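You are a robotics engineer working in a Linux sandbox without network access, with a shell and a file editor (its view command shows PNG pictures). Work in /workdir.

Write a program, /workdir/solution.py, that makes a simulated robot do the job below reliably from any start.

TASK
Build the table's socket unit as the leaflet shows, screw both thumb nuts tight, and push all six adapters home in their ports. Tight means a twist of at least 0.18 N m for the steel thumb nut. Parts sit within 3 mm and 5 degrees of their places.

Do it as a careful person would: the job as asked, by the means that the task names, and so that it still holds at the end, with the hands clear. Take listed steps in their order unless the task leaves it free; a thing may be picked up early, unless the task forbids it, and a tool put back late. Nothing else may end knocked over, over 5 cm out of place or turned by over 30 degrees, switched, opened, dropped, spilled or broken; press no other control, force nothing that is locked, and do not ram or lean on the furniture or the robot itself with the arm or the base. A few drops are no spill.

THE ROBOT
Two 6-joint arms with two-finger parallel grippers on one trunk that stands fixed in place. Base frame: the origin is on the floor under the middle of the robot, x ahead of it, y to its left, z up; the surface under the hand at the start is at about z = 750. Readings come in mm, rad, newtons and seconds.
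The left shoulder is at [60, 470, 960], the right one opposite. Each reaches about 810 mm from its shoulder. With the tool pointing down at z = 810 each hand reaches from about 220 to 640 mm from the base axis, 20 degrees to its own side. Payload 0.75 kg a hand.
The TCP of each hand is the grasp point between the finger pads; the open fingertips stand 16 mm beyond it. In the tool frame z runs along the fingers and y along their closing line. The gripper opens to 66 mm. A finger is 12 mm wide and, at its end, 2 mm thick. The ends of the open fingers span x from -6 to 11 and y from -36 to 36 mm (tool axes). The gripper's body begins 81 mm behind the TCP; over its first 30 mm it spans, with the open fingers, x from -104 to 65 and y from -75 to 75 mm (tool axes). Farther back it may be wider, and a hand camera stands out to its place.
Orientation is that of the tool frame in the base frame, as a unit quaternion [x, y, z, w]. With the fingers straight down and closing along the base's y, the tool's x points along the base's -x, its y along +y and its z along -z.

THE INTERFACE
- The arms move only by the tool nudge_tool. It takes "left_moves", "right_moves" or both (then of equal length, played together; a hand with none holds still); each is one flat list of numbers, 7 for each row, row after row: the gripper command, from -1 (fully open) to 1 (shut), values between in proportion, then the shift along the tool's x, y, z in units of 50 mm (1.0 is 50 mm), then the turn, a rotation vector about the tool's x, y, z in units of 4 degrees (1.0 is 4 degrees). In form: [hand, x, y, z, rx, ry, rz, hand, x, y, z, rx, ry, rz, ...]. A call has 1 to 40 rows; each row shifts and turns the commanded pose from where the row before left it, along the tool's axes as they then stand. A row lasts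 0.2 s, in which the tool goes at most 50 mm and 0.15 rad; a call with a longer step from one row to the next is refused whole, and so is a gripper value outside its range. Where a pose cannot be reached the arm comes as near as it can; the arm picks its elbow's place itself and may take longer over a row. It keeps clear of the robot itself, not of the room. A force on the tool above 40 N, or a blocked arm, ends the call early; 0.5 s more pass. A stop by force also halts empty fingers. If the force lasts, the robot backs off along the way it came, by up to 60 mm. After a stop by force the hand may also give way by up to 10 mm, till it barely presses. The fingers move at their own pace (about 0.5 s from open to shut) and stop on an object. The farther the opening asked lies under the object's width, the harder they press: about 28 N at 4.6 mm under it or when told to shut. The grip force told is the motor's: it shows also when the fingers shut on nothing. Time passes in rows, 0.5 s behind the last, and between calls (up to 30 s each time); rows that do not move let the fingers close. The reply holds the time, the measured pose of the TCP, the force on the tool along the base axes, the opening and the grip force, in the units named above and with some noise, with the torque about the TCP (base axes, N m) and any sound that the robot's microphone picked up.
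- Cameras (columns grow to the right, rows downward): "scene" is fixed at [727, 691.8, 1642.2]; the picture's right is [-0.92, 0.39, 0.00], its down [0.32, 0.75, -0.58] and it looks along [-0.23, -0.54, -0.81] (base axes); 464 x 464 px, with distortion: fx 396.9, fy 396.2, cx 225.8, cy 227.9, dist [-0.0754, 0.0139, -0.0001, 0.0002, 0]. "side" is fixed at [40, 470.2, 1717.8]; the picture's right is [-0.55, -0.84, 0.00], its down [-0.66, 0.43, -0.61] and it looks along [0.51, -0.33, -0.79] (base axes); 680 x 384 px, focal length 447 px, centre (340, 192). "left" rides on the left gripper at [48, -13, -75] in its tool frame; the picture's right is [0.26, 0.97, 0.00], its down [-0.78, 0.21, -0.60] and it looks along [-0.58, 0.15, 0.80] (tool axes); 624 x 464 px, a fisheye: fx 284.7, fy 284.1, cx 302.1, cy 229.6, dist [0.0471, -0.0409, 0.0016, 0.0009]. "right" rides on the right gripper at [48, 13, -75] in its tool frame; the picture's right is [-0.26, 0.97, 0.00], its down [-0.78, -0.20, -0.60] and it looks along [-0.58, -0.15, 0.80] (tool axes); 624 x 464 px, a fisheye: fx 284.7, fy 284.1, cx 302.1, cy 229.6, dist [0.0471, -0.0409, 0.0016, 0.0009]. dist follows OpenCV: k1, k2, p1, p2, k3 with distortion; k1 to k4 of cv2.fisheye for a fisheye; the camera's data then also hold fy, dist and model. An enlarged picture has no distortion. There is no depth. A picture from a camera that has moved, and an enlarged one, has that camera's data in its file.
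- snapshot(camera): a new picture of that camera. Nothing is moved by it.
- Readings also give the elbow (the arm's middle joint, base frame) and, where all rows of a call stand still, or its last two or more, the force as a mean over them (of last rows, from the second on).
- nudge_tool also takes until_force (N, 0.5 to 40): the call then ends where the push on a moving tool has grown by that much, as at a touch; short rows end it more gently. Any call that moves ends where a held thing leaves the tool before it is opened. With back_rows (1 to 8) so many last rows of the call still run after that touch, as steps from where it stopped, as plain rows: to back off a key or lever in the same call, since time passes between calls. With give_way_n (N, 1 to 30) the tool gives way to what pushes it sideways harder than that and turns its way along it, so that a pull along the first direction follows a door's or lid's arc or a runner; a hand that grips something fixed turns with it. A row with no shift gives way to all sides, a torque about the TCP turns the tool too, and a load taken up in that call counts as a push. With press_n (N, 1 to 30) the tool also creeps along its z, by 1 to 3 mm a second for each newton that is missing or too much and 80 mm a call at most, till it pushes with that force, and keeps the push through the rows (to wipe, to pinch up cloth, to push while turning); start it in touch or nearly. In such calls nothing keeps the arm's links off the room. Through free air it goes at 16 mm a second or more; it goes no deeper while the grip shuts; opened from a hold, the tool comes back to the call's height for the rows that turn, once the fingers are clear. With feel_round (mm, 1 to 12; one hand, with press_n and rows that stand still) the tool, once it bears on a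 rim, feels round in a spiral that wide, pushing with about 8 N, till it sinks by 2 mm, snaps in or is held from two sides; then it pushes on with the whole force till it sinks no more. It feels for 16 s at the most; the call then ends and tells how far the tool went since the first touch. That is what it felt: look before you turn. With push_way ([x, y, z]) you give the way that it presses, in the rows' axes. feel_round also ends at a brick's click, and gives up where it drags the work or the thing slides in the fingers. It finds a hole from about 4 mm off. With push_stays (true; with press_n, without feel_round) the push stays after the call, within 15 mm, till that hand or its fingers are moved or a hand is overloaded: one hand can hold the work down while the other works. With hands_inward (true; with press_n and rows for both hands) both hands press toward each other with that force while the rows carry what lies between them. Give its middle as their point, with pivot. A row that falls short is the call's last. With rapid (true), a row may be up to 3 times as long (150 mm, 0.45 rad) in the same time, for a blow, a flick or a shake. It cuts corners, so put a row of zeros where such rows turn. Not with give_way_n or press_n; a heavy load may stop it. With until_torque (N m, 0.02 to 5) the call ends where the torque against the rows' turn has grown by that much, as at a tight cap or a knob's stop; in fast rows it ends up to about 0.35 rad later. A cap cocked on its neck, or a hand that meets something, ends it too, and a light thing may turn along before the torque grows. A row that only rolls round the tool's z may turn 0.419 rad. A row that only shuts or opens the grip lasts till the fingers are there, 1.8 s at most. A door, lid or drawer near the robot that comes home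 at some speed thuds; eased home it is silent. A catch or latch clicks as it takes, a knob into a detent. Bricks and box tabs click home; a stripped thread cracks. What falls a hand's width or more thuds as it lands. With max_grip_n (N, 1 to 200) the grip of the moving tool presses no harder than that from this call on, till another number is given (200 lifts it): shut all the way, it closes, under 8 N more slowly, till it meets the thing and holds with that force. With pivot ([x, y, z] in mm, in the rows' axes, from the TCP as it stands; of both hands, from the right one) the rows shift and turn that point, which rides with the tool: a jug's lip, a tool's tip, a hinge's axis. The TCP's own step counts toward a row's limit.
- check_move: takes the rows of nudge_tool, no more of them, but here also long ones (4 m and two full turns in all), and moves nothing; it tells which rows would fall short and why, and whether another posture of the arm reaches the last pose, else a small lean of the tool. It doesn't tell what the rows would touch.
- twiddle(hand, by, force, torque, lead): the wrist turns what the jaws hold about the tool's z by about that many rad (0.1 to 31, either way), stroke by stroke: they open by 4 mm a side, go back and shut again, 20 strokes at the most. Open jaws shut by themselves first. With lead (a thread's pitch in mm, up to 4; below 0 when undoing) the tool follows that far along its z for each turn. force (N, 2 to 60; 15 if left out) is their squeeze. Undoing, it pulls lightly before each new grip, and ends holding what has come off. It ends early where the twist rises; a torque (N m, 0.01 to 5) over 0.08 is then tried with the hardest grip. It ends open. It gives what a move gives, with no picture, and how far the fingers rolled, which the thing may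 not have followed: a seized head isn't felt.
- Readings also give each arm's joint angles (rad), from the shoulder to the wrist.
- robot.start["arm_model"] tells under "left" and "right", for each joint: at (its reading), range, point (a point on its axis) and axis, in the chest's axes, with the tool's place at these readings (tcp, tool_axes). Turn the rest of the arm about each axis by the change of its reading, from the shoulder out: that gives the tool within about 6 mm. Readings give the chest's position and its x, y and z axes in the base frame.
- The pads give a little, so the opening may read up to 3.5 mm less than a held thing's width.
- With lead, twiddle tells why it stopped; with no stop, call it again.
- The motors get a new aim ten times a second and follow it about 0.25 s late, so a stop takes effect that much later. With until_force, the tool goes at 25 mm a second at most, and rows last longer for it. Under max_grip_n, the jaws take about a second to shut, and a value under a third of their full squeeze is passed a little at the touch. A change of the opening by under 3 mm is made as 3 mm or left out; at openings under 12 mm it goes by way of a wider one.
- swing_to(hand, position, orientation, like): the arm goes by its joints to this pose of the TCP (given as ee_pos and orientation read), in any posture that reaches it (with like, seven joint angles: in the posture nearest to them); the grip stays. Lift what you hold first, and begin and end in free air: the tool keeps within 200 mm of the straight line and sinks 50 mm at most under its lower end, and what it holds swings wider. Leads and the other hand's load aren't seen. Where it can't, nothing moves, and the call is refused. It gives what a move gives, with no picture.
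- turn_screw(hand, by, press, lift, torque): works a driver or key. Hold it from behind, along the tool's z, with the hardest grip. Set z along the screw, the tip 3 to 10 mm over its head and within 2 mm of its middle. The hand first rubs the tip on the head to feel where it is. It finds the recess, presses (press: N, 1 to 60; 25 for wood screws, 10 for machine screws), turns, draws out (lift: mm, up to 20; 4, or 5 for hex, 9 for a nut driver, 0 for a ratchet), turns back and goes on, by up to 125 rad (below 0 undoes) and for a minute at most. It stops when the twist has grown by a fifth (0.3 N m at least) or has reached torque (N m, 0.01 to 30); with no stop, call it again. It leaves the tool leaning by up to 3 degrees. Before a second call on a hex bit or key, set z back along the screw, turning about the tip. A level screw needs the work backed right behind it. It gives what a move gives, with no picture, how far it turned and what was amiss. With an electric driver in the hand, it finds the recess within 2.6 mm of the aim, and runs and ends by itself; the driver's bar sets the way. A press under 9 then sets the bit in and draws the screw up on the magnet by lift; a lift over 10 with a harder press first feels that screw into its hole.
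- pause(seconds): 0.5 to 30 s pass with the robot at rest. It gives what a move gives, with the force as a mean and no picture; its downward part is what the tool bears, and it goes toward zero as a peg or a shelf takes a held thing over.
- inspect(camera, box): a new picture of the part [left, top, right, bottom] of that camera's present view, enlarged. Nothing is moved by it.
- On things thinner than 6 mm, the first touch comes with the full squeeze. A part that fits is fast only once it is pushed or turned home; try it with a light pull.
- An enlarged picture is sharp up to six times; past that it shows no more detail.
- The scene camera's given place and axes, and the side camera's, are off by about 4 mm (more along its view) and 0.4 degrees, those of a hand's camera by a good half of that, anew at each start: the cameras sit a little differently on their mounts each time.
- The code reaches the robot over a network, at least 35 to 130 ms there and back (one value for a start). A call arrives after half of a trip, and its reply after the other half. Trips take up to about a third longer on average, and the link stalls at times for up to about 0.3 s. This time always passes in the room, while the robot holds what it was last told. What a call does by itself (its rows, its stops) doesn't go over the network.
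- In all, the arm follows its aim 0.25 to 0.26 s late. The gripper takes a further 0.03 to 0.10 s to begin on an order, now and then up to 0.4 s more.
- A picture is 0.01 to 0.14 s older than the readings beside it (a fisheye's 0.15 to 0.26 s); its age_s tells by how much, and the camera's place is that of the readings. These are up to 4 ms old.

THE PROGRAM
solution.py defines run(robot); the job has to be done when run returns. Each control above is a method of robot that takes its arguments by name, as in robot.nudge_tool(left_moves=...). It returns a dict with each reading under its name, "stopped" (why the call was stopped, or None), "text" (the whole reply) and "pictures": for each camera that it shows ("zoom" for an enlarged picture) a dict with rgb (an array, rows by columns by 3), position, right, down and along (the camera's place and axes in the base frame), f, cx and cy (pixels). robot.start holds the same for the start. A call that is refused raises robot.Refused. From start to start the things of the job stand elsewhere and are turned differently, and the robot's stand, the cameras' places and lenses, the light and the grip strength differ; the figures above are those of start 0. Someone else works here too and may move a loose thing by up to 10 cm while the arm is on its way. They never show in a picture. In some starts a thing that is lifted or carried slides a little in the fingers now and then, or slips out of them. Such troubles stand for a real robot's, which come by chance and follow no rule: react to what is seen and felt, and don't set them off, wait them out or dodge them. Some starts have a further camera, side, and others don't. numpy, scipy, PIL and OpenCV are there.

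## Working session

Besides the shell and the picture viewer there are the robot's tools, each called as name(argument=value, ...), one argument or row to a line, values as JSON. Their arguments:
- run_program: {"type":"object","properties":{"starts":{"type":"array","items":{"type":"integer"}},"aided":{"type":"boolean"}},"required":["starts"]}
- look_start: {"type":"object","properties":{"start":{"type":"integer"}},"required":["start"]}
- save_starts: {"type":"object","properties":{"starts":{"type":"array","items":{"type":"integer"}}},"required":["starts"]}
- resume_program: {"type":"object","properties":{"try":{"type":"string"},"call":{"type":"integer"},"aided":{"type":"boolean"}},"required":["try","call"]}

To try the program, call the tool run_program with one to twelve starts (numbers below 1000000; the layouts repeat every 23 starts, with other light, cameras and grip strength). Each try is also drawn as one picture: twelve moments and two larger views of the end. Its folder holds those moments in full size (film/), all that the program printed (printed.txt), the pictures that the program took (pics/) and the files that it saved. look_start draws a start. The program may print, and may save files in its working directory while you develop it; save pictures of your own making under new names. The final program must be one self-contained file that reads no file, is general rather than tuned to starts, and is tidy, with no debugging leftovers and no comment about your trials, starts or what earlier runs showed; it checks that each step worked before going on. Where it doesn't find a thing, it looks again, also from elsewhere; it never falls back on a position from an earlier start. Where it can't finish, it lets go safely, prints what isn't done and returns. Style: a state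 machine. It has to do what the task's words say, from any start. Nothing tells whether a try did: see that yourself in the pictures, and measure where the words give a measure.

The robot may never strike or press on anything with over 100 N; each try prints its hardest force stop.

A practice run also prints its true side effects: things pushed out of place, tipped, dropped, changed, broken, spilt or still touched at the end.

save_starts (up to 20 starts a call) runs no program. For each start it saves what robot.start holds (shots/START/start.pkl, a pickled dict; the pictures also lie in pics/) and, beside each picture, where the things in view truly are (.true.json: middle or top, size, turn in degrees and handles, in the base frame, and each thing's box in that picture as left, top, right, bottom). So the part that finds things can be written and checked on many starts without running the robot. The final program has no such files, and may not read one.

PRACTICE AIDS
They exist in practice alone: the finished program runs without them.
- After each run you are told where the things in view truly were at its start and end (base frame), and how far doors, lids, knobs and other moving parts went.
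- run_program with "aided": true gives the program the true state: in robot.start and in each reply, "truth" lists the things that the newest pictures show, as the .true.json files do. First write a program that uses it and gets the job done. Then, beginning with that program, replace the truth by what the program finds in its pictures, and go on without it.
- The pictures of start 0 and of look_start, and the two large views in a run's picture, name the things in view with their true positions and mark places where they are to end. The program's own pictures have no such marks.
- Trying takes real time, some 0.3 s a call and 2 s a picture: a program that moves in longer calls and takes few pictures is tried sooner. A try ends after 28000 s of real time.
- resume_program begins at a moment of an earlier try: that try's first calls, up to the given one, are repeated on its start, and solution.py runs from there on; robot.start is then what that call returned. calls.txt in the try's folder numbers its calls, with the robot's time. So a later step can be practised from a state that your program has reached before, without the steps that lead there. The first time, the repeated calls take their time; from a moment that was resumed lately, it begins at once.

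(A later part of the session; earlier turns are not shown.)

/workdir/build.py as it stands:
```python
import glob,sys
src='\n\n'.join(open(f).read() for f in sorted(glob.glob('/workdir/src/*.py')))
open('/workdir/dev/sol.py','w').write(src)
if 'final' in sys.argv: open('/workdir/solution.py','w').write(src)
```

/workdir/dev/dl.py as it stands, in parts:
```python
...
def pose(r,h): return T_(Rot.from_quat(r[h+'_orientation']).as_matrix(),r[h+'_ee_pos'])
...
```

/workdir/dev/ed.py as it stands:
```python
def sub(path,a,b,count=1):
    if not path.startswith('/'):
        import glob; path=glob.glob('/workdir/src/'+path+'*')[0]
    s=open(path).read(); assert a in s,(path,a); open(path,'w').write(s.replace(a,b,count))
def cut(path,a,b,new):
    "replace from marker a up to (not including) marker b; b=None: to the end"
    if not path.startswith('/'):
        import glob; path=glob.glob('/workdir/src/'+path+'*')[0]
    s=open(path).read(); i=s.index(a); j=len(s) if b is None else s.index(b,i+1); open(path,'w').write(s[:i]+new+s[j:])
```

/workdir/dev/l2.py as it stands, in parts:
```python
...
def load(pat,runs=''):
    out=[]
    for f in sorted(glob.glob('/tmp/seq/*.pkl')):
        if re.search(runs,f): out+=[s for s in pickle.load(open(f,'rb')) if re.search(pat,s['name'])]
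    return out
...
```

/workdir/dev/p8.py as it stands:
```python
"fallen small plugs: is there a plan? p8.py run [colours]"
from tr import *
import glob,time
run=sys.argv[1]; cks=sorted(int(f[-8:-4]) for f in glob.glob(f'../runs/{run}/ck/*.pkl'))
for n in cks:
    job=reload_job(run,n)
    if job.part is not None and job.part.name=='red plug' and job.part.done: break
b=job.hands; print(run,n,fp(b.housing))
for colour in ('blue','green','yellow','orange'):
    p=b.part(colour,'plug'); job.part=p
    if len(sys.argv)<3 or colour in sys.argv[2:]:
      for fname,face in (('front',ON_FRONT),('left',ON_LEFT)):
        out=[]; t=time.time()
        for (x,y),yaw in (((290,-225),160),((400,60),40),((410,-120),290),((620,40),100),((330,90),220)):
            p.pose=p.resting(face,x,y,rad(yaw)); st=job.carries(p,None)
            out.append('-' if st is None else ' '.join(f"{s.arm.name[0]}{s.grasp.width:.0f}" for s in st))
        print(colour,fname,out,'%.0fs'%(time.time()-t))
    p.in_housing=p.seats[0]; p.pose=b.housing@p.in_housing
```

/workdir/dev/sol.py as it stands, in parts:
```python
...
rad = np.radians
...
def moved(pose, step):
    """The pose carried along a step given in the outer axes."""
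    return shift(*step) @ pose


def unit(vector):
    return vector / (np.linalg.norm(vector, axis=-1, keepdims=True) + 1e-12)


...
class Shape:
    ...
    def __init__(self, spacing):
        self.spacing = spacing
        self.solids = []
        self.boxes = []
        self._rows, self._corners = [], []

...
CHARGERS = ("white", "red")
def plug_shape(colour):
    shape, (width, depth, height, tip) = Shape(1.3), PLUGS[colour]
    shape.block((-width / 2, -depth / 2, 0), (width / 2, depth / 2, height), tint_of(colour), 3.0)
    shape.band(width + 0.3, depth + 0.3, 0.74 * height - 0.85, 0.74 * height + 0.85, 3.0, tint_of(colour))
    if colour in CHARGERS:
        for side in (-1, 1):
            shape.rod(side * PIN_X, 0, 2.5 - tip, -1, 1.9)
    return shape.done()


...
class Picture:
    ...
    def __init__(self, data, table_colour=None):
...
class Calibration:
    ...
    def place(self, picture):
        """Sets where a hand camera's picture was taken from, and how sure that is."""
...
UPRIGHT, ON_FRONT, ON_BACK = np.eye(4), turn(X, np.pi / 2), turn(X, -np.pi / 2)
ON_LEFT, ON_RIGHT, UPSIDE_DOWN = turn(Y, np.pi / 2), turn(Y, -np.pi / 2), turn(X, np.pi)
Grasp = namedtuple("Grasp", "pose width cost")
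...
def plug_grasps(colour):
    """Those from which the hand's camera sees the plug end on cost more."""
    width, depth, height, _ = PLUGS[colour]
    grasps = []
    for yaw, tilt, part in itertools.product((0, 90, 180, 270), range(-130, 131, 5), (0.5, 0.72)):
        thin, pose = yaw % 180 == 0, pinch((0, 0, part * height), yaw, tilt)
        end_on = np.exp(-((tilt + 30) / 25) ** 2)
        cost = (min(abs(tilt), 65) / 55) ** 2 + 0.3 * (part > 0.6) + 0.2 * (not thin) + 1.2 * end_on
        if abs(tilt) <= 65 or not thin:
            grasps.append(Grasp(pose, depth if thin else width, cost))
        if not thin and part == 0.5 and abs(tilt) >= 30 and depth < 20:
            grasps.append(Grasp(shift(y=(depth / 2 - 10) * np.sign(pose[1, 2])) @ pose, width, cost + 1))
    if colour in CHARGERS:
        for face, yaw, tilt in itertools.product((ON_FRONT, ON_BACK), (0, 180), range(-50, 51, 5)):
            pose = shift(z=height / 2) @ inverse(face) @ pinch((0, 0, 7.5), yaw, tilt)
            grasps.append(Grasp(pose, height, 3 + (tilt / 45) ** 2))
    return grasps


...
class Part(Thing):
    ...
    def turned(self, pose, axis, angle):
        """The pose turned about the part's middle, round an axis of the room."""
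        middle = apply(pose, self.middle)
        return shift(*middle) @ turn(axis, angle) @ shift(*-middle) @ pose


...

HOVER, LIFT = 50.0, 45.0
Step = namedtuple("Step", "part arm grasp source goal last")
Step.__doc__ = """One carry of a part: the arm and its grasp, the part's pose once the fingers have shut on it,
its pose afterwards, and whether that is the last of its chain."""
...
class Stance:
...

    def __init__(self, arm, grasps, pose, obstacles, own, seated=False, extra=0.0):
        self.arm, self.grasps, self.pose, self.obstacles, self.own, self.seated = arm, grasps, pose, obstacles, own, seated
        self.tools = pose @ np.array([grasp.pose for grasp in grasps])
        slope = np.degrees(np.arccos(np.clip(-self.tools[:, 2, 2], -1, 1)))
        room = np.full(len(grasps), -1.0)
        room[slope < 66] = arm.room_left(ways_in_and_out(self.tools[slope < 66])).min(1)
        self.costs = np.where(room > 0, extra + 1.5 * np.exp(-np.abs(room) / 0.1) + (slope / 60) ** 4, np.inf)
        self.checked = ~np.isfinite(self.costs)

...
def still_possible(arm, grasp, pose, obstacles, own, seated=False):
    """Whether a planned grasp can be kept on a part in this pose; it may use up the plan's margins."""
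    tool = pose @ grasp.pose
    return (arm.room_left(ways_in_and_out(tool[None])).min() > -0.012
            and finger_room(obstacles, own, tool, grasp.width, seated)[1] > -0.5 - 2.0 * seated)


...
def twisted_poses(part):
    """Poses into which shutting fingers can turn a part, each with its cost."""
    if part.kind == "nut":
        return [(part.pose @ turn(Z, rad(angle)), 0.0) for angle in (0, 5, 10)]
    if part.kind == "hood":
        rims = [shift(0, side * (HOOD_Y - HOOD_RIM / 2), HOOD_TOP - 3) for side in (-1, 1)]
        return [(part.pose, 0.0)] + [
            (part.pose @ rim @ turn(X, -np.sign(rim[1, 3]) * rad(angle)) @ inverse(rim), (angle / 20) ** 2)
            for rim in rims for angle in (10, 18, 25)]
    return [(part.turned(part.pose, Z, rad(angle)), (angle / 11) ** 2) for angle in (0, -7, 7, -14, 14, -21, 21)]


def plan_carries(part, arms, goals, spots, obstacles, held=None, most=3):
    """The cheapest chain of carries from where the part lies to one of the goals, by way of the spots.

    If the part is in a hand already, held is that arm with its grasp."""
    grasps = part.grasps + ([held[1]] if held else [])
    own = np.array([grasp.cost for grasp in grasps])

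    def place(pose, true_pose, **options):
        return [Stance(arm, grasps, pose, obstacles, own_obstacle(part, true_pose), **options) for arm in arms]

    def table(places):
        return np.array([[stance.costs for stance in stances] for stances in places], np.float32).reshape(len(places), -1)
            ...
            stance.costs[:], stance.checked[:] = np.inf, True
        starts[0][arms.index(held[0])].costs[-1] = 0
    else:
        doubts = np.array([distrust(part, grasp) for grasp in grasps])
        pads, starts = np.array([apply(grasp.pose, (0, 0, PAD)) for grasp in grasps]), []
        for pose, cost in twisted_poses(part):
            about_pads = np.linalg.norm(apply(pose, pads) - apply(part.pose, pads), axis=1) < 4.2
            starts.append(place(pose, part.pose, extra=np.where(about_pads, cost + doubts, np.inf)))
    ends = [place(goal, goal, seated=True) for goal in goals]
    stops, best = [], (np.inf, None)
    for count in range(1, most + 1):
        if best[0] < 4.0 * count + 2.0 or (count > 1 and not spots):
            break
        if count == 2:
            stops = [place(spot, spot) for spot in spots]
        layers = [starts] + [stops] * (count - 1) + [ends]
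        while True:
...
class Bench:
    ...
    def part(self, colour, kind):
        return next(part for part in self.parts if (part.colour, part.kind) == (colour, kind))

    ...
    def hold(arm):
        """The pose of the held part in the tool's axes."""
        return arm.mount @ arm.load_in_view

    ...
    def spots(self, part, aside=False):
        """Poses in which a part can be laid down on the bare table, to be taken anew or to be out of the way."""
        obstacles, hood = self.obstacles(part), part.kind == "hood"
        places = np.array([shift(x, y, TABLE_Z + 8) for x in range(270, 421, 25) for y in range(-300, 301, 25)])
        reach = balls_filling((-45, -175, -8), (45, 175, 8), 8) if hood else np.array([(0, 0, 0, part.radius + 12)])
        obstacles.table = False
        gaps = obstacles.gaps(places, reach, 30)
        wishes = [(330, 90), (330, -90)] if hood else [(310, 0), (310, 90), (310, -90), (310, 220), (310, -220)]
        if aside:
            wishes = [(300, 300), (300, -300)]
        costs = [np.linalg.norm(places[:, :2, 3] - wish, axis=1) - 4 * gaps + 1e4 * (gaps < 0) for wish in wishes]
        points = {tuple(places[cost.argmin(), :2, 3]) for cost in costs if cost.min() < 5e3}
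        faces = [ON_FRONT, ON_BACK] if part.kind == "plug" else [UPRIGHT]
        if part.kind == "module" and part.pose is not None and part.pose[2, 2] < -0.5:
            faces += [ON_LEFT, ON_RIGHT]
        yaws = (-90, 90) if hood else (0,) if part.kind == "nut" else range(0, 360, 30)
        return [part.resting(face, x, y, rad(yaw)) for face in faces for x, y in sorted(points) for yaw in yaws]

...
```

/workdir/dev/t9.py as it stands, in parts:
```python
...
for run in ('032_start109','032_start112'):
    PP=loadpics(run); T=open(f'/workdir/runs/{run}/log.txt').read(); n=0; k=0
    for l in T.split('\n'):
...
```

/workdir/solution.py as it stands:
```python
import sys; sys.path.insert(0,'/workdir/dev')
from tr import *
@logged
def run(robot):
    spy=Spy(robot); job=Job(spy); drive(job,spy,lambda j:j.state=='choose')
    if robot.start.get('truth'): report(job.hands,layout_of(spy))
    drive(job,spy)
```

```bash
cd /workdir/runs && for f in 02[6-9]_start*/log.txt 03*_start*/log.txt; do grep -H -B3 -A0 'has left the fingers' $f | grep -v -e RECOVER -e 'TROUBLE stopped' -e '^--' | cut -c1-170 | sed 's/_start/:/; s/\/log.txt//' | tail -3; done 2>/dev/null | head -70; grep -H -A1 'stopped in row' 03*_start*/log.txt | grep -i force | cut -c1-200 | head -20
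```

```text
026:82- 448.2     shut 44.2 32.9
026:82- 451.6       ! nudge_tool stopped in row 4 (left hand): the held thing left the tool; the commanded pose is now the measured one
026:82: 451.6   TROUBLE the yellow module has left the fingers
026:85-1927.2       ! nudge_tool stopped in row 13 (left hand): the held thing left the tool; the commanded pose is now the measured one
026:85:1927.2   TROUBLE the left nut has left the fingers
026:88: 390.7   TROUBLE the yellow module has left the fingers
026:88-1596.8       ! nudge_tool stopped in row 8 (right hand): the held thing left the tool; the commanded pose is now the measured one
026:88:1596.8   TROUBLE the right nut has left the fingers
026:89-1791.2       ! nudge_tool stopped in row 7 (left hand): the held thing left the tool; the commanded pose is now the measured one
026:89:1791.2   TROUBLE the left nut has left the fingers
030:92- 886.7     crept [ 1.   0.4 -0.1] [-0.  -0.2 -0.1] 
030:92- 887.7     shut 5.1 27.8
030:92: 889.0   TROUBLE the grey hood has left the fingers
032:110- 605.8     shut 58.1 32.9
032:110- 609.4       ! nudge_tool stopped in row 4 (right hand): the held thing left the tool; the commanded pose is now the measured one
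032:110: 609.4   TROUBLE the grey hood has left the fingers
032:113: 953.0   TROUBLE the left nut has left the fingers
032:113-1470.0       ! nudge_tool stopped in row 1 (right hand): the held thing left the tool; the commanded pose is now the measured one
032:113:1470.0   TROUBLE the red plug has left the fingers
033:4- 204.1     shut 44.0 28.7
033:4- 207.4       ! nudge_tool stopped in row 4 (right hand): the held thing left the tool; the commanded pose is now the measured one
033:4: 207.4   TROUBLE the orange module has left the fingers
038:120- 582.4       ! nudge_tool stopped in row 8 (left hand): the held thing left the tool; the commanded pose is now the measured one
038:120: 582.4   TROUBLE the grey hood has left the fingers
038:125- 592.4       ! nudge_tool stopped in row 7 (right hand): the held thing left the tool; the commanded pose is now the measured one
038:125: 592.4   TROUBLE the grey hood has left the fingers
038:128- 591.5     shut 58.5 32.7
038:128- 595.1       ! nudge_tool stopped in row 4 (left hand): the held thing left the tool; the commanded pose is now the measured one
038:128: 595.1   TROUBLE the grey hood has left the fingers
032_start106/log.txt:1064.5       ! nudge_tool stopped in row 6 (right hand): the force on the tool passed its limit at 40 N (the readings are from after the stop); the commanded pose is now the me
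032_start111/log.txt:1127.6       ! nudge_tool stopped in row 3 (left hand): the force on the tool passed its limit at 40 N (the readings are from after the stop); the commanded pose is now the mea
032_start111/log.txt:1127.6   TROUBLE stopped in row 3 (left hand): the force on the tool passed its limit at 40 N (the readings are from after the stop); the commanded pose is now the measured one
038_start118/log.txt:1321.1       ! nudge_tool stopped in row 6 (left hand): the force on the tool passed its limit at 40 N (the readings are from after the stop); the commanded pose is now the mea
```

```bash
cd /workdir/dev && python3 lg.py 038_start120 555 640 | cut -c1-150 | head -40;  python3 lg.py 038_start128 570 640 | cut -c1-150 | head -30; grep -n -i -B6 -A3 'force' ../runs/038_start118/log.txt | cut -c1-200 | head -30
```

```text
== 038_start120
556.3 [377] TAKE grey hood left w9 31H~10>30H to [295 100]
569.9 #126 grey hood sup 0.90 n 579 moved [-0.3 0.1 -0.6] [0.2 -0.3 0]
573.8 crept [0.1 0.8 -0.3] [0.2 -0.1 0]
574.8 shut 8.4 29.8
577.5 #127 load sup 0.94 n 581 change [0.5 -0.4 -0.5] r[-0.4 0.1 -0.4] w 8.4
577.5 [387] LAY_DOWN grey hood left w9 30H>30H to [295 100]
582.4 ! nudge_tool stop: the held thing left the tool; the commanded pose is now the measured one
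582.4 TROUBLE stop: the held thing left the tool; the commanded pose is now the measured one
582.4 [388] RECOVER grey hood
582.4 TROUBLE the grey hood has left the fingers
582.4 [388] RECOVER grey hood
582.4 [388] FIND grey hood
591.6 #129 grey hood sup 0.91 n 322 moved [10.0 -57.1 2.1] [1.5 -1.3 -88.5]
591.6 #129 grey hood sup 0.91 n 323 moved [0.4 0.0 -0.1] [0 -1 0]
591.6 identify grey [439.3 70.9] -> ['grey hood']
591.6 view left [265 73 1062] missing []
595.5 near grey hood
595.5 #130 grey hood sup 0.92 n 435 moved [0.3 0.7 2.6] [2 -1.7 -88.6]
595.5 #130 grey hood sup 0.92 n 426 moved [0.3 0.0 -0.1] [0 -0.9 0]
595.5 identify grey [450.4 11.3] -> ['grey hood']
595.5 [394] TAKE grey hood right w59 30L>30L to [521 -4]
605.2 #131 grey hood sup 0.91 n 415 moved [-0.7 0.2 -0.4] [-0.1 0.3 0.2]
607.5 crept [-0.2 0.1 0.1] [0.1 0.1 0]
610 crept [0.5 -0.9 0.2] [0 -0.1 0.1]
611.5 shut 58.4 29.9
614.2 #132 load sup 0.92 n 392 change [0.2 0.5 -0.3] r[1.0 0.0 -0.4] w 58.4
614.2 [405] INSERT grey hood right w59 30L>30L to [521 -4]
617.5 #133 load sup 0.91 n 390 change [0 0 0] r[-0.5 -0.0 0.1] w 58.4
620 crept [-0.6 0.3 -1.2] [-0.1 -0.1 0.1] at [520 -4 805]
620 #134 load sup 0.93 n 393 change [0 0.1 0.1] r[0.1 0.0 -0.1] w 58.4
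620 #135 housing None
620 seat rel [-0.3 -0.6 33.3] r[0.2 -0.0 0.1]
621.8 crept [1.2 3 0.6] [0.5 -0.4 -0.1] rel [-3.2 1.3 31.2] r[0.3 0.4 -0.1]
622.9 crept [-1.5 0.6 -1.5] [0 0.3 0] rel [-0.6 -1.6 26.1] r[-0.2 -0.0 -0.0]
623.9 crept [-0.7 0.6 -0.2] [0 -0.1 0] rel [-0.5 -0.7 24.4] r[0.0 -0.0 -0.0]
625.3 crept [-1.2 0.5 1] [-0.1 0.2 0.1] rel [-0.4 -1.2 21.6] r[-0.1 -0.1 0.1]
627 press 3 rel [1.2 -2 13.5] r[-0.3 -0.2 0.1] F [1 1 3]
628.8 press 4 rel [2.4 -1.7 3.2] r[-0.5 -0.7 0.2] F [3 2 3]
630.8 press 4 rel [0.9 -0.9 -0.3] r[-0.3 -0.2 0.0] F [1 0 8]
== 038_start128
571 press 4 at [318 -97 750] F [-4 7 11]
575.9 [371] TAKE grey hood left w59 30L>30L to [518 10]
583.3 #129 grey hood sup 0.89 n 375 moved [-1.3 0.6 -0.2] [-0.1 1.2 -0.5]
586.2 crept [1.5 -1.1 1] [-0.3 0.1 0.3]
587.4 crept [1.8 -0.3 0.6] [-0.2 -0.3 -0.1]
590 crept [-0.3 0.4 -0.3] [-0.1 0.3 0.3]
591.5 shut 58.5 32.7
595.1 ! nudge_tool stop: the held thing left the tool; the commanded pose is now the measured one
595.1 TROUBLE the grey hood has left the fingers
595.1 [381] RECOVER grey hood
595.1 [381] FIND grey hood
606 #131 grey hood sup 0.83 n 280 moved [2.4 -7.3 -2.1] [0.4 0.3 -88]
606 #131 grey hood sup 0.83 n 281 moved [0.0 0.1 -0.1] [0.1 -0.1 0]
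606 identify grey [314.7 -83.0] -> []
606 #132 grey hood sup 0.83 n 263 moved [-1.5 44.0 -1.6] [0.2 0 -88.1]
606 #132 grey hood sup 0.83 n 265 moved [0.0 0.0 -0.2] [0 -0.1 0]
606 identify grey [318.8 -136.1] -> []
606 view right [292 -249 1050] missing ['grey hood']
611.7 #134 grey hood sup 0.86 n 437 moved [-0.3 -6.8 -0.9] [0.8 -0.4 -88.5]
611.7 #134 grey hood sup 0.86 n 439 moved [0.1 -0.0 -0.0] [0.1 -0.5 0]
611.7 identify grey [314.2 -84.4] -> ['grey hood']
611.7 view right [399 -212 1059] missing []
615.4 near grey hood
615.4 #135 grey hood sup 0.84 n 369 moved [-0.8 0.2 -1.1] [0.6 -0.1 -88.5]
615.4 #135 grey hood sup 0.84 n 372 moved [0.0 0.0 -0.0] [0 -0.3 0]
615.4 identify grey [313.4 -91.5] -> []
621.8 #137 grey hood sup 0.81 n 543 moved [-0.4 22.0 -0.8] [0.3 -0.3 -88.4]
621.8 #137 grey hood sup 0.82 n 538 moved [-0.0 0.0 -0.0] [0 -0.2 0]
621.8 identify grey [314.6 -113.0] -> []
578-1312.4     press 10 rel [-0.1 -0.6  5.6] r[-0.17 -1.16 -0.6 ] F [-12.  14.  18.]
579-1314.2     press 10 rel [-0.2 -0.7  5.5] r[-0.17 -1.16 -0.6 ] F [-13.  14.  20.]
580-1316.0     press 15 rel [-0.2 -0.9  4.7] r[-0.18 -1.15 -0.86] F [-8.  7. 23.]
581-1317.7     press 20 rel [-0.  -0.7  4.2] r[-0.19 -1.11 -0.75] F [-7.  6. 28.]
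582-1319.5       ! nudge_tool heard: snap
583-1319.5     press 25 rel [ 0.3 -0.5 -0.9] r[ 0.03 -0.25 -0.24] F [-3.  2. 29.]
584:1321.1       ! nudge_tool stopped in row 6 (left hand): the force on the tool passed its limit at 40 N (the readings are from after the stop); the commanded pose is now the mea
585-1321.1     press 30 rel [ 0.4 -0.  -0.6] r[-0.07 -0.52 -0.25] F [-12.  14.  36.]
586-1321.1     #177 load sup 0.92 n 164 change [-0.2  0.2 -0.1] r[-0.64 -0.51 -0.86] w 34.8 
587-1321.1     #178 housing [0.  0.1 0. ] r[-0.03 -0.03  0.01]
```

```bash
cd /workdir/dev && cp -r ../src /tmp/src_1510 && cat ed.py && python3 - <<'EOF'
import pickle
s=pickle.load(open('/workdir/shots/0/start.pkl','rb'))
for j in s['arm_model']['left']['joints'] if 'joints' in s['arm_model']['left'] else s['arm_model']['left']: print(j)
EOF
sed -n 215,367p ../src/40_arm.py
```

```text
def sub(path,a,b,count=1):
    if not path.startswith('/'):
        import glob; path=glob.glob('/workdir/src/'+path+'*')[0]
    s=open(path).read(); assert a in s,(path,a); open(path,'w').write(s.replace(a,b,count))
def cut(path,a,b,new):
    "replace from marker a up to (not including) marker b; b=None: to the end"
    if not path.startswith('/'):
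        import glob; path=glob.glob('/workdir/src/'+path+'*')[0]
    s=open(path).read(); i=s.index(a); j=len(s) if b is None else s.index(b,i+1); open(path,'w').write(s[:i]+new+s[j:])
at
range
point
axis
slides
tcp
tool_axes
    need = max(mm / speed, radians / spin)
    return int(np.ceil(need + 1.7)) if need > 1.2 else 1 + int(need > 0.4) + int(need > 0.8)


class Rig:
    """Moves the arms and takes the pictures. Poses are true ones, as far as the calibration knows."""

    def __init__(self, robot):
        self.robot = robot
        self.reply = robot.start
        self.sounds = []
        self.left, self.right = self.arms = [Arm(name, robot.start) for name in ("left", "right")]
        self.calibration = Calibration(self.arms)

    def call(self, control, **arguments):
        try:
            self.reply = getattr(self.robot, control)(**arguments)
        except self.robot.Refused as refusal:
            raise Blocked(f"{control} was refused: {refusal}") from refusal
        for arm in self.arms:
            if arm.name + "_ee_pos" in self.reply:
                arm.read(self.reply)
            if arm.name + " hand out of reach" in self.reply["text"]:
                arm.aim_known = False
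        if self.reply.get("heard"):
            self.sounds.append(str(self.reply["heard"]))
        return self.reply

    def snapped(self):
        return any("snap" in sound or "click" in sound for sound in self.sounds)

    def picture(self, arm, points=None, widest=200):
        """A picture from a hand's camera; if points are given, enlarged round them."""
        if points is None:
            data = self.call("snapshot", camera=arm.name)["pictures"][arm.name]
        else:
            pixels = arm.camera.project(apply(inverse(arm.tool @ arm.mount), points))
            low, high = pixels.min(0), pixels.max(0)
            half = np.clip((high - low).max() / 2 + 14, 54, widest)
            middle = np.clip((low + high) / 2, half, arm.camera.size - half)
            box = [int(v) for v in (*middle - half, *middle + half)]
            data = self.call("inspect", camera=arm.name, box=box)["pictures"]["zoom"]
        picture = Picture(data)
        picture.arm, picture.readings = arm, arm.readings
        picture.blockers = [planes_in(inverse(arm.mount), planes) for planes in finger_solids(arm.opening)]
        self.calibration.place(picture)
        return picture

    def sync(self, arm, joints=None):
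        """Gives the arm an absolute aim, so that rows start from a known one. Without joints it rests where it is."""
        joints = arm.joints if joints is None else joints
        aim_joints = joints - arm.offsets + arm.sag(joints) + arm.slack.mean(0)
        aim = arm.pose_at(aim_joints)
        self.call("swing_to", hand=arm.name, position=aim[:3, 3].tolist(),
                  orientation=Rotation.from_matrix(aim[:3, :3]).as_quat().tolist(),
                  like=np.insert(aim_joints, 2, 0).tolist())
        arm.aim, arm.aim_joints, arm.aim_known = aim, aim_joints, not self.reply["stopped"]

    @staticmethod
    def rows_through(arm, aims):
        """Rows that lead the arm's aim through these joint angles."""
        rows = []
        for joints in aims:
            pose = arm.pose_at(joints)
            step = inverse(arm.aim) @ pose
            count = int(max(norm(step[:3, 3]) / 49, norm(rotvec(step)) / 0.147)) + 1
            for k in range(count):
                part = inverse(between(np.eye(4), step, k / count)) @ between(np.eye(4), step, (k + 1) / count)
                rows.append([arm.grip, *part[:3, 3] / 50, *rotvec(part) / rad(4)])
            arm.aim, arm.aim_joints = pose, joints
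        return rows

    def play(self, arm, rows, rest=0, **options):
        """Plays rows, then some that stand still. Returns why they were stopped, if they were."""
        rows = rows + [[arm.grip] + [0.0] * 6] * rest
        for first in range(0, len(rows), 40):
            moves = {arm.name + "_moves": np.ravel(rows[first:first + 40]).tolist()}
            if self.call("nudge_tool", **moves, **options)["stopped"]:
                arm.aim_known = False
                break
        return self.reply["stopped"]

    def follow(self, arm, path, rest=0, free=True):
        """Takes the arm along a path of joint angles, with a lead against weight and friction.

        free tells that it is to end in touch with nothing."""
        if not arm.aim_known:
            self.sync(arm)
        aims, first = [], arm.joints
        last = first
        for joints in path:
            turned = np.abs(joints - last) > 0.0015
            arm.ways = np.where(turned, joints > last, arm.ways).astype(int)
            last = np.where(turned, joints, last)
            aims.append(joints + arm.lead(joints, arm.ways))
        stopped = self.play(arm, self.rows_through(arm, aims), rest)
        if stopped and free:
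            raise Blocked(stopped)
        if free and arm.aim_known:
            arm.learn_slack(np.abs(path[-1] - first) > 0.003)
        return stopped

    @staticmethod
    def line(arm, start, goal, speed=30.0, spin=0.1):
        """The joint angles along a straight way of the tool."""
        step = inverse(start) @ goal
        parts = eased(row_count(norm(step[:3, 3]), norm(rotvec(step)), speed, spin))
        path = arm.joints_for(np.array([between(start, goal, part) for part in parts]))
        if np.isnan(path).any() or np.abs(np.diff(np.r_[[arm.joints_for(start)], path], axis=0)).max() > 1.0:
            raise Blocked("a straight way is out of reach")
        return list(path)

    @staticmethod
    def sweep(arm, start, goal):
        """The joint angles along an even turn of all joints."""
        poses = [arm.pose_at(start + (goal - start) * part) for part in np.linspace(0, 1, 7)]
        steps = [inverse(a) @ b for a, b in zip(poses, poses[1:])]
        mm, radians = max(norm(step[:3, 3]) for step in steps), max(norm(rotvec(step)) for step in steps)
        return [start + (goal - start) * part for part in eased(row_count(6 * mm, 6 * radians, 46, 0.138))]

    def glide(self, arm, goal, speed=30.0, rest=0, free=True):
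        return self.follow(arm, self.line(arm, arm.tool, goal, speed), rest, free)

    def press(self, arm, goal, newtons, point, count=4):
        """Aims so that the tool, once it is in the goal, pushes straight down through a point of the room."""
        if not arm.aim_known:
            self.sync(arm)
        joints, lower = arm.joints_for(np.array([goal, moved(goal, -Z)]))
        if np.isnan(joints + lower).any():
            raise Blocked("a push is out of reach")
        arm.ways = np.where(np.abs(lower - joints) > 2e-4, lower > joints, arm.ways).astype(int)
        aim = joints + arm.lead(joints, arm.ways) + arm.bend(joints, -newtons * Z, point)
        aims = [arm.aim_joints + (aim - arm.aim_joints) * (k + 1) / count for k in range(count)]
        return self.play(arm, self.rows_through(arm, aims), 2)

    def wind(self, arm, start, path, newtons, rest=0, **options):
        """Turns what the hand grips along a path of joint angles, leaning on it from above all the way."""
        aims = []
        for last, joints in zip([start, *path], path):
            turned = (np.abs(joints - last) > 2e-4) & (np.arange(6) != 1)
            arm.ways = np.where(turned, joints > last, arm.ways).astype(int)
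            point = apply(arm.pose_at(joints), (0, 0, 10))
            aims.append(joints + arm.lead(joints, arm.ways) + arm.bend(joints, -newtons * Z, point))
        return self.play(arm, self.rows_through(arm, aims), rest, **options)

    def feel(self, arm, newtons, radius):
        """Lowers the tool till it bears, and feels round for a way in."""
        self.play(arm, [], 2, press_n=newtons, feel_round=radius, push_way=(-arm.told[2, :3]).tolist())
        arm.aim_known = False

    def set_opening(self, arm, opening):
        arm.set_grip(opening)
        self.play(arm, [], 1)
```

```bash
cd /workdir/dev && python3 - <<'EOF'
from ed import *
sub('60','HOVER, LIFT = 50.0, 45.0\n','HOVER, LIFT = 50.0, 45.0\nSPARE_ROOM = 0.02\n')
sub('60','''    def __init__(self, arm, grasps, pose, obstacles, own, seated=False, extra=0.0):''','''    def __init__(self, arm, grasps, pose, obstacles, own, seated=False, extra=0.0, spare=0.0):''')
sub('60','''        self.costs = np.where(room > 0, extra + 1.5 * np.exp(-np.abs(room) / 0.1) + (slope / 60) ** 4, np.inf)''',
'''        cramped = 1.5 * np.exp(-room / 0.1) + 2.0 * seated * np.exp(-room / 0.03)
        self.costs = np.where(room > -spare, extra + cramped + (slope / 60) ** 4, np.inf)''')
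sub('60','.min() > -0.012','.min() > -SPARE_ROOM')
sub('60','''    If the part is in a hand already, held is that arm with its grasp."""''','''    If the part is in a hand already, held is that arm with its grasp, which may use up the joints' spare room."""''')
sub('60','''    ends = [place(goal, goal, seated=True) for goal in goals]''','''    spare = SPARE_ROOM * (np.arange(len(grasps)) >= len(part.grasps))
    ends = [place(goal, goal, seated=True, spare=spare) for goal in goals]''')
sub('60','''    return [(part.turned(part.pose, Z, rad(angle)), (angle / 11) ** 2) for angle in (0, -7, 7, -14, 14, -21, 21)]''',
'''    slender = part.kind == "plug" and part.colour not in CHARGERS and abs(part.pose[2, 2]) < 0.5
    angles = [0] + [side * angle for angle in (7, 14, 21) + (30, 40) * slender for side in (-1, 1)]
    return [(part.turned(part.pose, Z, rad(angle)), (angle / 11) ** 2) for angle in angles]''')
cut('55','''        if abs(tilt) <= 65 or not thin:''','''    if colour in CHARGERS:''','''        across, beyond = (depth, width / 2 - 11) if thin else (width, depth / 2 - 10)
        if abs(tilt) <= 65 or beyond > 0:
            grasps.append(Grasp(pose, across, cost))
        if part == 0.5 and abs(tilt) >= 30 and beyond < 0:
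            way = unit(pose[:3, 2] * (1, 1, 0))
            grasps.append(Grasp(moved(pose, beyond * way), across, cost + 1))
''')
sub('55','''    """Those from which the hand's camera sees the plug end on cost more."""''','''    """Those from which the hand's camera sees the plug end on cost more. Shallow ones suit a plug that lies."""''')
sub('70','''        faces = [ON_FRONT, ON_BACK] if part.kind == "plug" else [UPRIGHT]
        if part.kind == "module" and part.pose is not None and part.pose[2, 2] < -0.5:
            faces += [ON_LEFT, ON_RIGHT]
''','''        faces, holder = [UPRIGHT], next((arm for arm in self.arms if arm.load is part), None)
        if part.kind == "plug":
            edgewise = abs(part.pose[2, 0] if holder is None else self.hold(holder)[1, 1]) > 0.7
            faces = [ON_LEFT, ON_RIGHT] if edgewise else [ON_FRONT, ON_BACK]
        if part.kind == "module" and part.pose[2, 2] < -0.5:
            faces += [ON_LEFT, ON_RIGHT]
''')
EOF
cd .. && python3 build.py && cd dev && grep -n "def moved" -A4 ../src/10*; (python3 p8.py 038_start127 & python3 p8.py 038_start118; wait)
```

```text
39:def moved(pose, step):
40-    """The pose carried along a step given in the outer axes."""
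41-    return shift(*step) @ pose
42-
43-
038_start127 816 [513.  100.7 750.1] r[  0.02   0.   -89.78]
038_start118 777 [514.9  -1.6 750. ] r[  0.01   0.01 -89.78]Traceback (most recent call last):
  File "/workdir/dev/p8.py", line 15, in <module>
    p.pose=p.resting(face,x,y,rad(yaw)); st=job.carries(p,None)
                                            ~~~~~~~~~~~^^^^^^^^
  File "/workdir/dev/sol.py", line 2657, in carries
    return plan_carries(part, hands.arms, goals, hands.spots(part), hands.obstacles(part), held)
  File "/workdir/dev/sol.py", line 1577, in plan_carries
    for pose, cost in twisted_poses(part):
                      ~~~~~~~~~~~~~^^^^^^
  File "/workdir/dev/sol.py", line 1552, in twisted_poses
    angles = [0] + [side * angle for angle in (7, 14, 21) + (30, 40) * slender for side in (-1, 1)]
                                                            ~~~~~~~~~^~~~~~~~~
TypeError: can't multiply sequence by non-int of type 'numpy.bool'
Traceback (most recent call last):
  File "/workdir/dev/p8.py", line 15, in <module>
    p.pose=p.resting(face,x,y,rad(yaw)); st=job.carries(p,None)
                                            ~~~~~~~~~~~^^^^^^^^
  File "/workdir/dev/sol.py", line 2657, in carries
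    return plan_carries(part, hands.arms, goals, hands.spots(part), hands.obstacles(part), held)
  File "/workdir/dev/sol.py", line 1577, in plan_carries
    for pose, cost in twisted_poses(part):
                      ~~~~~~~~~~~~~^^^^^^
  File "/workdir/dev/sol.py", line 1552, in twisted_poses
    angles = [0] + [side * angle for angle in (7, 14, 21) + (30, 40) * slender for side in (-1, 1)]
                                                            ~~~~~~~~~^~~~~~~~~
TypeError: can't multiply sequence by non-int of type 'numpy.bool'
```

```bash
cd /workdir/dev && python3 - <<'EOF'
from ed import *
sub('60','''for angle in (7, 14, 21) + (30, 40) * slender for side''','''for angle in (7, 14, 21, 30, 40)[:5 if slender else 3] for side''')
EOF
cd .. && python3 build.py && cd dev; (python3 p8.py 038_start127 & python3 p8.py 038_start118; wait)
```

```text
038_start118 777 [514.9  -1.6 750. ] r[  0.01   0.01 -89.78]
blue front ['r18', 'r18', 'r18', '-', 'l18'] 7s
blue left ['r9 r9', 'l9 r9', 'r9', '-', 'r9'] 47s
green front ['r21', 'r21', 'r21', '-', 'l21'] 15s
green left ['r11 r11', 'l11 r11', 'r11', '-', 'r11'] 40s
yellow front ['r19', 'r19', 'r19', '-', 'l19 r19'] 16s
yellow left ['r17 r17', 'l17 r17', 'r17', '-', 'r17'] 50s
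orange front ['r16', 'r16', 'r16', '-', 'l16 r16'] 20s
orange left ['r12 r12', 'l12 r12', 'r12', '-', 'r12'] 54s
038_start127 816 [513.  100.7 750.1] r[  0.02   0.   -89.78]
blue front ['r18 l18', 'l18 l18', '-', '-', 'l18'] 49s
blue left ['r9 r9', 'l9 l9', '-', '-', 'r9'] 71s
green front ['r21', 'r21', '-', '-', 'l21'] 32s
green left ['r11 r11', 'l11 r11', '-', '-', 'r11'] 61s
yellow front ['r19', 'r19', '-', '-', 'l19'] 21s
yellow left ['r17 r17', 'l17 r17', '-', '-', 'r17'] 74s
orange front ['r16', 'r16', '-', '-', 'l16'] 21s
orange left ['r12 r12', 'l12 r12', '-', '-', 'r12'] 77s
```

```bash
cd /workdir && sed -n '/^def hood_shape/,/^def hood_pieces/p' src/20_shapes.py; sed -n 95,257p src/30_vision.py; cat src/35_search.py | sed -n 1,99p
```

```text
def hood_shape(windows=BAYS):
    """In its seat the hood shows no windows, as the modules fill them."""
    shape, roof, inner = Shape(1.5), HOOD_TOP - HOOD_ROOF, HOOD_Y - HOOD_RIM
    shape.block((-HOOD_X, -HOOD_Y, roof), (HOOD_X, HOOD_Y, HOOD_TOP), foot=False)
    for side in (-1, 1):
        shape.edge((-HOOD_X, side * HOOD_Y, 0), (HOOD_X, side * HOOD_Y, 0), side * Y, -Z, "dark")
        shape.ring(side * STUD_X, 0, HOOD_TOP, 4.0, count=16)
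        for colour, x in windows.items():
            half = MODULE_WIDTH[colour] / 2 - 1
            shape.edge((x - half, side * inner, HOOD_TOP), (x + half, side * inner, HOOD_TOP), Z, -side * Y)
            for z, face in ((HOOD_TOP, Z), (roof, -Z)):
                shape.edge((x + side * half, -inner, z), (x + side * half, inner, z), face, -side * X, "dark")
    shape.solids = []
    shape.solid((-HOOD_X, -HOOD_Y, 0), (HOOD_X, HOOD_Y, HOOD_TOP))
    shape.boxes = [(np.array([-HOOD_X, -HOOD_Y, 0]), np.array([HOOD_X, HOOD_Y, HOOD_TOP]))]
    return shape.done([box_planes(np.add(low, 0.05) * (1, 1, 0) + (0, 0, roof + 0.05), np.subtract(high, 0.05))
                       for low, high in hood_pieces()])


# One finger in the tool's axes, its y counted outward from half the opening.
FINGER_PIECES = [
    [(x, y, z) for xs, ys, z in (((-4.5, 5.5), (1.8, 2.6), 16), ((-20, 19), (6.6, 20), -39))
     for x in xs for y in ys],
    [(x, y, z) for xs, ys, z in (((-20, 19), (6.6, 20), -39), ((-24, 28), (8.8, 23), -50),
                                 ((-25, 29), (9.3, 23), -60), ((-19, 19), (9.3, 23), -81))
     for x in xs for y in ys]]
FINGER_SOLIDS = [hull_planes(np.array(piece) * (1, side, 1), 1.5) for side in (-1, 1) for piece in FINGER_PIECES]


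def finger_solids(opening):
    sides = (-1, -1, 1, 1)
    fingers = [planes_in(shift(y=side * opening / 2), planes) for side, planes in zip(sides, FINGER_SOLIDS)]
    return fingers + [box_planes((-28, -75, -105), (28, 75, -79))]

    scale is in pixels a millimetre. A part's colour is also looked for behind the gleam on its edge."""
    step, deep = 0.5 if window < 6 else 1.0, np.clip(0.8 * scale, 2, 9)
    rim = round(deep / step)
    reach = step * np.arange(-np.ceil((window + 1) / step) - rim, np.ceil((window + 1) / step) + rim + 1)
    line = pixels[:, None] + reach[None, :, None] * normals[:, None]
    side = normals[:, None, ::-1] * (1.3, -1.3)
    profile = (picture.colours(line - side) + picture.colours(line) + picture.colours(line + side)) / 3

    def beside(values, offset):
        """The values that lie so many pixels outward from each candidate."""
        first = rim + round(offset / step)
        return values[:, first:first + len(reach) - 2 * rim]

    change = np.linalg.norm(beside(profile, 1) - beside(profile, -1), axis=2)
    contrast = change / (0.035 + 0.06 * beside(profile, 0).mean(2))
    strength = contrast ** 2 / (1 + contrast ** 2)
    hue, depth = hue_and_depth(profile)
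    for index in np.unique(tints):
        rows, tint = tints == index, TINTS[index]
        if tint in HUES:
            like = likeness(hue[rows], depth[rows], tint)
            inner = np.maximum(beside(like, -2), 0.7 * beside(like, -deep))
            outer = np.maximum(beside(like, 2), beside(like, deep))
            strength[rows] *= 0.02 + inner * np.where(creases[rows, None], 0.7 * outer, 1 - 0.65 * outer)
        elif tint != "any":
            rises = beside(profile[rows], 2).sum(2) > beside(profile[rows], -2).sum(2)
            strength[rows] *= np.where(creases[rows, None] | (rises == (tint == "dark")), 1, 0.1)
    left, mid, right = change[:, :-2], change[:, 1:-1], change[:, 2:]
    strength = np.where((mid > left) & (mid >= right), strength[:, 1:-1], 0)
    offsets = reach[rim + 1:-rim - 1] + 0.5 * step * (left - right) / np.minimum(left - 2 * mid + right, -1e-6)
    best = np.argsort(-strength, axis=1)[:, :count]
    return np.take_along_axis(offsets, best, 1), np.take_along_axis(strength, best, 1)


Fit = namedtuple("Fit", "pose doubt support count evidence")
Fit.__doc__ = """A fitted pose and its covariance, the share of the edges in view that were found,
their number, and the information that the picture alone gives."""
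NO_FIT = Fit(None, None, 0.0, 0, None)
EDGE_NOISE = 1.5


def uncrowded(pixels, cell=5):
    """Picks one of the pixels in each small square of the picture."""
    picked = np.zeros(len(pixels), bool)
    picked[np.unique(pixels // cell @ (1, 1000), return_index=True)[1]] = True
    return picked


def fit_shape(picture, shape, pose, doubt, solids=(), tries=40, widest=45.0):
    """Moves a shape from a guessed pose in the room till its edges lie on the picture's.

    doubt is the covariance of the guess against the camera; solids may hide parts of the shape."""
    to_camera = inverse(picture.pose)
    first = local = to_camera @ pose
    columns = np.linalg.cholesky(carried(to_camera, doubt) + np.diag([1e-12] * 3 + [1e-8] * 3))
    blockers = picture.blockers + [planes_in(to_camera, planes) for planes in solids]
    random = np.random.default_rng(0)
    z, window = np.zeros(6), None
    for stage in range(6):
        eye = inverse(local)[:3, 3]
        points, along, out, tints, creases = shape.seen_from(eye)
        spots = apply(local, points)
        pixels = picture.project(spots)
        keep = (spots[:, 2] > 5) & picture.inside(pixels)
        keep[keep] = uncrowded(pixels[keep])
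        keep[keep] = ~hidden(eye, points[keep], shape.own_solids)
        keep[keep] = ~hidden(np.zeros(3), spots[keep], blockers)
        if keep.sum() < 8:
            return Fit(pose, doubt, 0.0, 0, np.zeros((6, 6)))
        spots, pixels, tints, creases = spots[keep], pixels[keep], tints[keep], creases[keep]
        slope = np.stack([picture.project(spots + 0.01 * axis) - pixels for axis in (X, Y, Z)], -1) / 0.01
        way, outward = (np.einsum("nij,nj->ni", slope, v[keep] @ local[:3, :3].T) for v in (along, out))
        normals = unit(way[:, ::-1] * (1, -1))
        normals *= np.where((normals * outward).sum(1) < 0, -1, 1)[:, None]
        pull = np.einsum("ni,nij->nj", normals, slope)
        plain = np.c_[np.cross(spots, pull), pull]
        rows = plain @ columns
        if window is None:
            window = float(np.clip(2.2 * np.percentile(np.linalg.norm(rows, axis=1), 70), 3.0, widest))
        scale = picture.f / np.median(np.linalg.norm(spots, axis=1))
        offsets, strengths = edge_candidates(picture, pixels, normals, tints, creases, window, scale)
        starts = np.zeros((1, 6))
        if window > 5 and stage < 2:
            share = 1.0 if stage == 0 else window / (2.2 * np.percentile(np.linalg.norm(rows, axis=1), 70))
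            starts = np.r_[starts, random.normal(size=(tries, 6)) * min(share, 1.0)]
        step, weights = settle_edges(rows, offsets, strengths, z, starts, window, np.clip(0.15 * scale, 0.8, 1.3))
        z = z + step
        local = small_move(columns @ z) @ first
        if window <= 3.0 and stage > 0 and np.abs(rows @ step).max() < 1.0:
            break
        window = max(3.0, window / 2.5)
    information = (rows.T * weights) @ rows / EDGE_NOISE ** 2
    left = columns @ np.linalg.inv(information + np.eye(6)) @ columns.T
    back = adjoint(to_camera)
    evidence = back.T @ ((plain.T * weights) @ plain) @ back / EDGE_NOISE ** 2
    return Fit(picture.pose @ local, carried(picture.pose, left), float(weights.mean()), len(weights), evidence)


def settle_edges(rows, offsets, strengths, z, starts, window, finest):
    """From several starts, the step that lays most edge points on candidates, and each point's weight."""
    steps = starts.copy()
    products = (rows[:, :, None] * rows[:, None, :]).reshape(len(rows), 36)
    blur = max(window / 3.5, finest)
    last = max(window / 12, finest)
    while True:
        for _ in range(4):
            miss = offsets[None] - (steps @ rows.T)[:, :, None]
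            near = strengths[None] * np.exp(-0.5 * np.minimum((miss / blur) ** 2, 30))
            total = near.sum(2)
            weights = total / (total + 0.15)
            mean_miss = (near * miss).sum(2) / (total + 1e-9)
            variance = max(EDGE_NOISE, 1.5 * blur) ** 2
            normal = (weights @ products).reshape(-1, 6, 6) / variance + np.eye(6)
            pull = (weights * mean_miss) @ rows / variance - (z + steps)
            steps = steps + np.linalg.solve(normal, pull[:, :, None])[:, :, 0]
        scores = np.log1p(np.minimum(total, 1) / 0.3).sum(1) - 1.0 * ((z + steps) ** 2).sum(1)
        order = np.argsort(-scores)
        if blur <= last:
            return steps[order[0]], np.minimum(weights[order[0]] * 1.15, 1)
        steps = steps[order[:max(3, len(order) // 3)]]
        blur = max(blur / 1.8, last)


def colour_blobs(picture, colour, least=6):
    """Patches of one of the parts' colours: (middle pixel, area, pixels) for each."""
    if not hasattr(picture, "hues"):
        picture.hues = hue_and_depth(picture.rgb)
    mask = (likeness(*picture.hues, colour) > 0.6).astype(np.uint8)
    count, labels, stats, middles = cv2.connectedComponentsWithStats(mask, connectivity=4)
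    blobs = []
    for k in range(1, count):
        left, top, width, height, area = stats[k]
        if area >= least:
            rows, cols = np.nonzero(labels[top:top + height, left:left + width] == k)
            blobs.append((middles[k], area, np.c_[cols + left, rows + top]))
    return blobs


def label_rows(picture, table_z):
    """Guesses of the housing's pose from rows of coloured patches that are spaced like its labels."""
    patches = {}
    for colour in HUES:
        spots = [picture.on_level(middle, table_z + LABEL_Z) for middle, _, _ in colour_blobs(picture, colour)]
        patches[colour] = np.array([s[:2] for s in spots if 250 < s[0] < 850 and abs(s[1]) < 500]).reshape(-1, 2)
    guesses = []
    for one, two in itertools.combinations(sorted(HUES, key=BAYS.get), 2):
        for a, b in itertools.product(patches[one], patches[two]):
            way = (b - a) / (BAYS[two] - BAYS[one])
            if not 0.75 < norm(way) < 1.3:
                continue
            misses = [np.linalg.norm(spots - (a + way * (BAYS[colour] - BAYS[one])), axis=1).min(initial=99)
                      for colour, spots in patches.items()]
            score = sum(max(0.0, 1 - miss / 9) for miss in misses)
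            if score > 2.3:
                origin = (a + b) / 2 - unit(way) * (BAYS[one] + BAYS[two]) / 2
                pose = shift(*origin, table_z) @ turn(Z, heading(way)) @ shift(y=-LABEL_Y)
                guesses.append((score, pose))
    kept = []
    for _, pose in sorted(guesses, key=lambda guess: -guess[0]):
        if all(norm(pose[:2, 3] - other[:2, 3]) > 15 for other in kept):
            kept.append(pose)
    return kept[:3]
# ---------------------------------------------------------------- searching a picture for a shape

UNSEEN = 0.3


class Overhead:
    """A square of one level of the room, as a picture shows it, redrawn from straight above."""

    def __init__(self, picture, centre, half, step, solids=()):
        self.picture, self.centre, self.step = picture, np.asarray(centre, float), step
        self.half = int(np.ceil(half / step))
        xs = np.arange(-self.half, self.half + 1) * step
        self.points = self.centre + np.stack(np.broadcast_arrays(xs[None], xs[:, None], 0.0), -1)
        blur = 0.4 * step * picture.f / norm(self.centre - picture.pose[:3, 3])
        source = cv2.GaussianBlur(picture.rgb, (0, 0), blur) if blur > 0.7 else picture.rgb
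        self.rgb = cv2.remap(source, picture.pixels(self.points).astype(np.float32), None, cv2.INTER_LINEAR,
                             borderMode=cv2.BORDER_REPLICATE)
        self.seen = self.shown(solids)
        self._edges, self._responses = None, {}

    def shown(self, solids):
        """Which cells the picture shows, with none of the solids before them."""
        coarse, nearest = self.points[1::3, 1::3], np.arange(len(self.points)) // 3
        seen = self.picture.shows(coarse.reshape(-1, 3), solids).reshape(coarse.shape[:2])
        return seen.take(nearest, 0, mode="clip").take(nearest, 1, mode="clip")

    def cells(self, points):
        """Columns and rows at which points of the room appear."""
        eye = self.picture.pose[:3, 3]
        flat = eye + (points - eye) * (self.centre[2] - eye[2]) / (points[..., 2:] - eye[2])
        return (flat - self.centre)[..., :2] / self.step + self.half

    @staticmethod
    def _beside(image, way):
        carry = np.float32([[1, 0, -way[0]], [0, 1, -way[1]]])
        return cv2.warpAffine(image, carry, image.shape[1::-1], borderMode=cv2.BORDER_REPLICATE)

    def edges(self):
        """For each of the ways, how much each cell looks like an edge across it."""
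        if self._edges is None:
            dx, dy = (cv2.Sobel(self.rgb, cv2.CV_32F, *order, ksize=3) / 4 for order in ((1, 0), (0, 1)))
            xx, xy, yy = (dx * dx).sum(2), (dx * dy).sum(2), (dy * dy).sum(2)
            contrast = (xx + yy) / (0.035 + 0.06 * self.rgb.mean(2)) ** 2
            across = [(c * c * xx + 2 * c * s * xy + s * s * yy) / (xx + yy + 1e-9) for c, s in WAYS[:8]]
            self._edges = [(contrast / (1 + contrast) * share ** 4).astype(np.float32) for share in across]
        return self._edges * 2

    def response(self, tint, crease):
        """Like edges, for the edges of a thing of this tint."""
        if (tint, crease) not in self._responses:
            like = likeness(*hue_and_depth(self.rgb), tint) if tint in HUES else self.rgb.mean(2)
            maps = []
            for way, edge in zip(WAYS, self.edges()):
                inner, outer = self._beside(like, -1.5 * way), self._beside(like, 1.5 * way)
                if tint in HUES:
                    edge = edge * inner * (0.7 * outer if crease else 1 - 0.65 * outer)
                elif tint != "any" and not crease:
                    edge = edge * np.where((outer > inner) == (tint == "dark"), 1, 0.1)
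                edge = edge.astype(np.float32)
                edge = np.maximum(edge, 0.8 * cv2.dilate(edge, np.ones((3, 3), np.uint8)))
                maps.append(np.where(self.seen, edge, np.float32(UNSEEN)))
            self._responses[tint, crease] = np.array(maps)
        return self._responses[tint, crease]

    def search(self, shape, poses, reach, most=5):
        """Slides a shape from each of the poses by up to reach; returns the best scores, each with its pose."""
        eye, span = self.picture.pose[:3, 3], int(reach / self.step)
        found = []
        for pose in poses:
            own_eye = apply(inverse(pose), eye)
            rows = shape.seen_from(own_eye)
            every = max(1, len(rows[0]) // 130)
            points, along, out, tints, creases = (row[::every] for row in rows)
            spots = apply(pose, points)
            cells = self.cells(spots)
            way, outward = (self.cells(spots + 0.1 * v @ pose[:3, :3].T) - cells for v in (along, out))
            normals = way[:, ::-1] * (1, -1)
            normals *= np.where((normals * outward).sum(1) < 0, -1, 1)[:, None]
            ways = (normals @ WAYS.T).argmax(1)
            cols, lines = np.round(cells).astype(int).T - span
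            keep = (np.minimum(cols, lines) >= 0) & (np.maximum(cols, lines) <= 2 * (self.half - span))
            keep &= ~hidden(own_eye, points, shape.own_solids)
            if keep.sum() < 12:
                continue
            scores = np.zeros((2 * span + 1,) * 2, np.float32)
            for tint, crease in set(zip(tints[keep], creases[keep])):
                these = keep & (tints == tint) & (creases == crease)
                windows = sliding_window_view(self.response(TINTS[tint], crease), scores.shape, (1, 2))
                scores += windows[ways[these], lines[these], cols[these]].sum(0)
            line, col = np.unravel_index(scores.argmax(), scores.shape)
            scale = (spots[:, 2].mean() - eye[2]) / (self.centre[2] - eye[2])
            step = np.array([col - span, line - span, 0]) * self.step * scale
            found.append((float(scores.max() / keep.sum()), moved(pose, step)))
        best = []
        for score, pose in sorted(found, key=lambda entry: -entry[0]):
            if len(best) < most and all(norm(rotvec(inverse(pose) @ other)) > rad(13)
                                        or norm(pose[:3, 3] - other[:3, 3]) > 6 * self.step for _, other in best):
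                best.append((score, pose))
        return best
```

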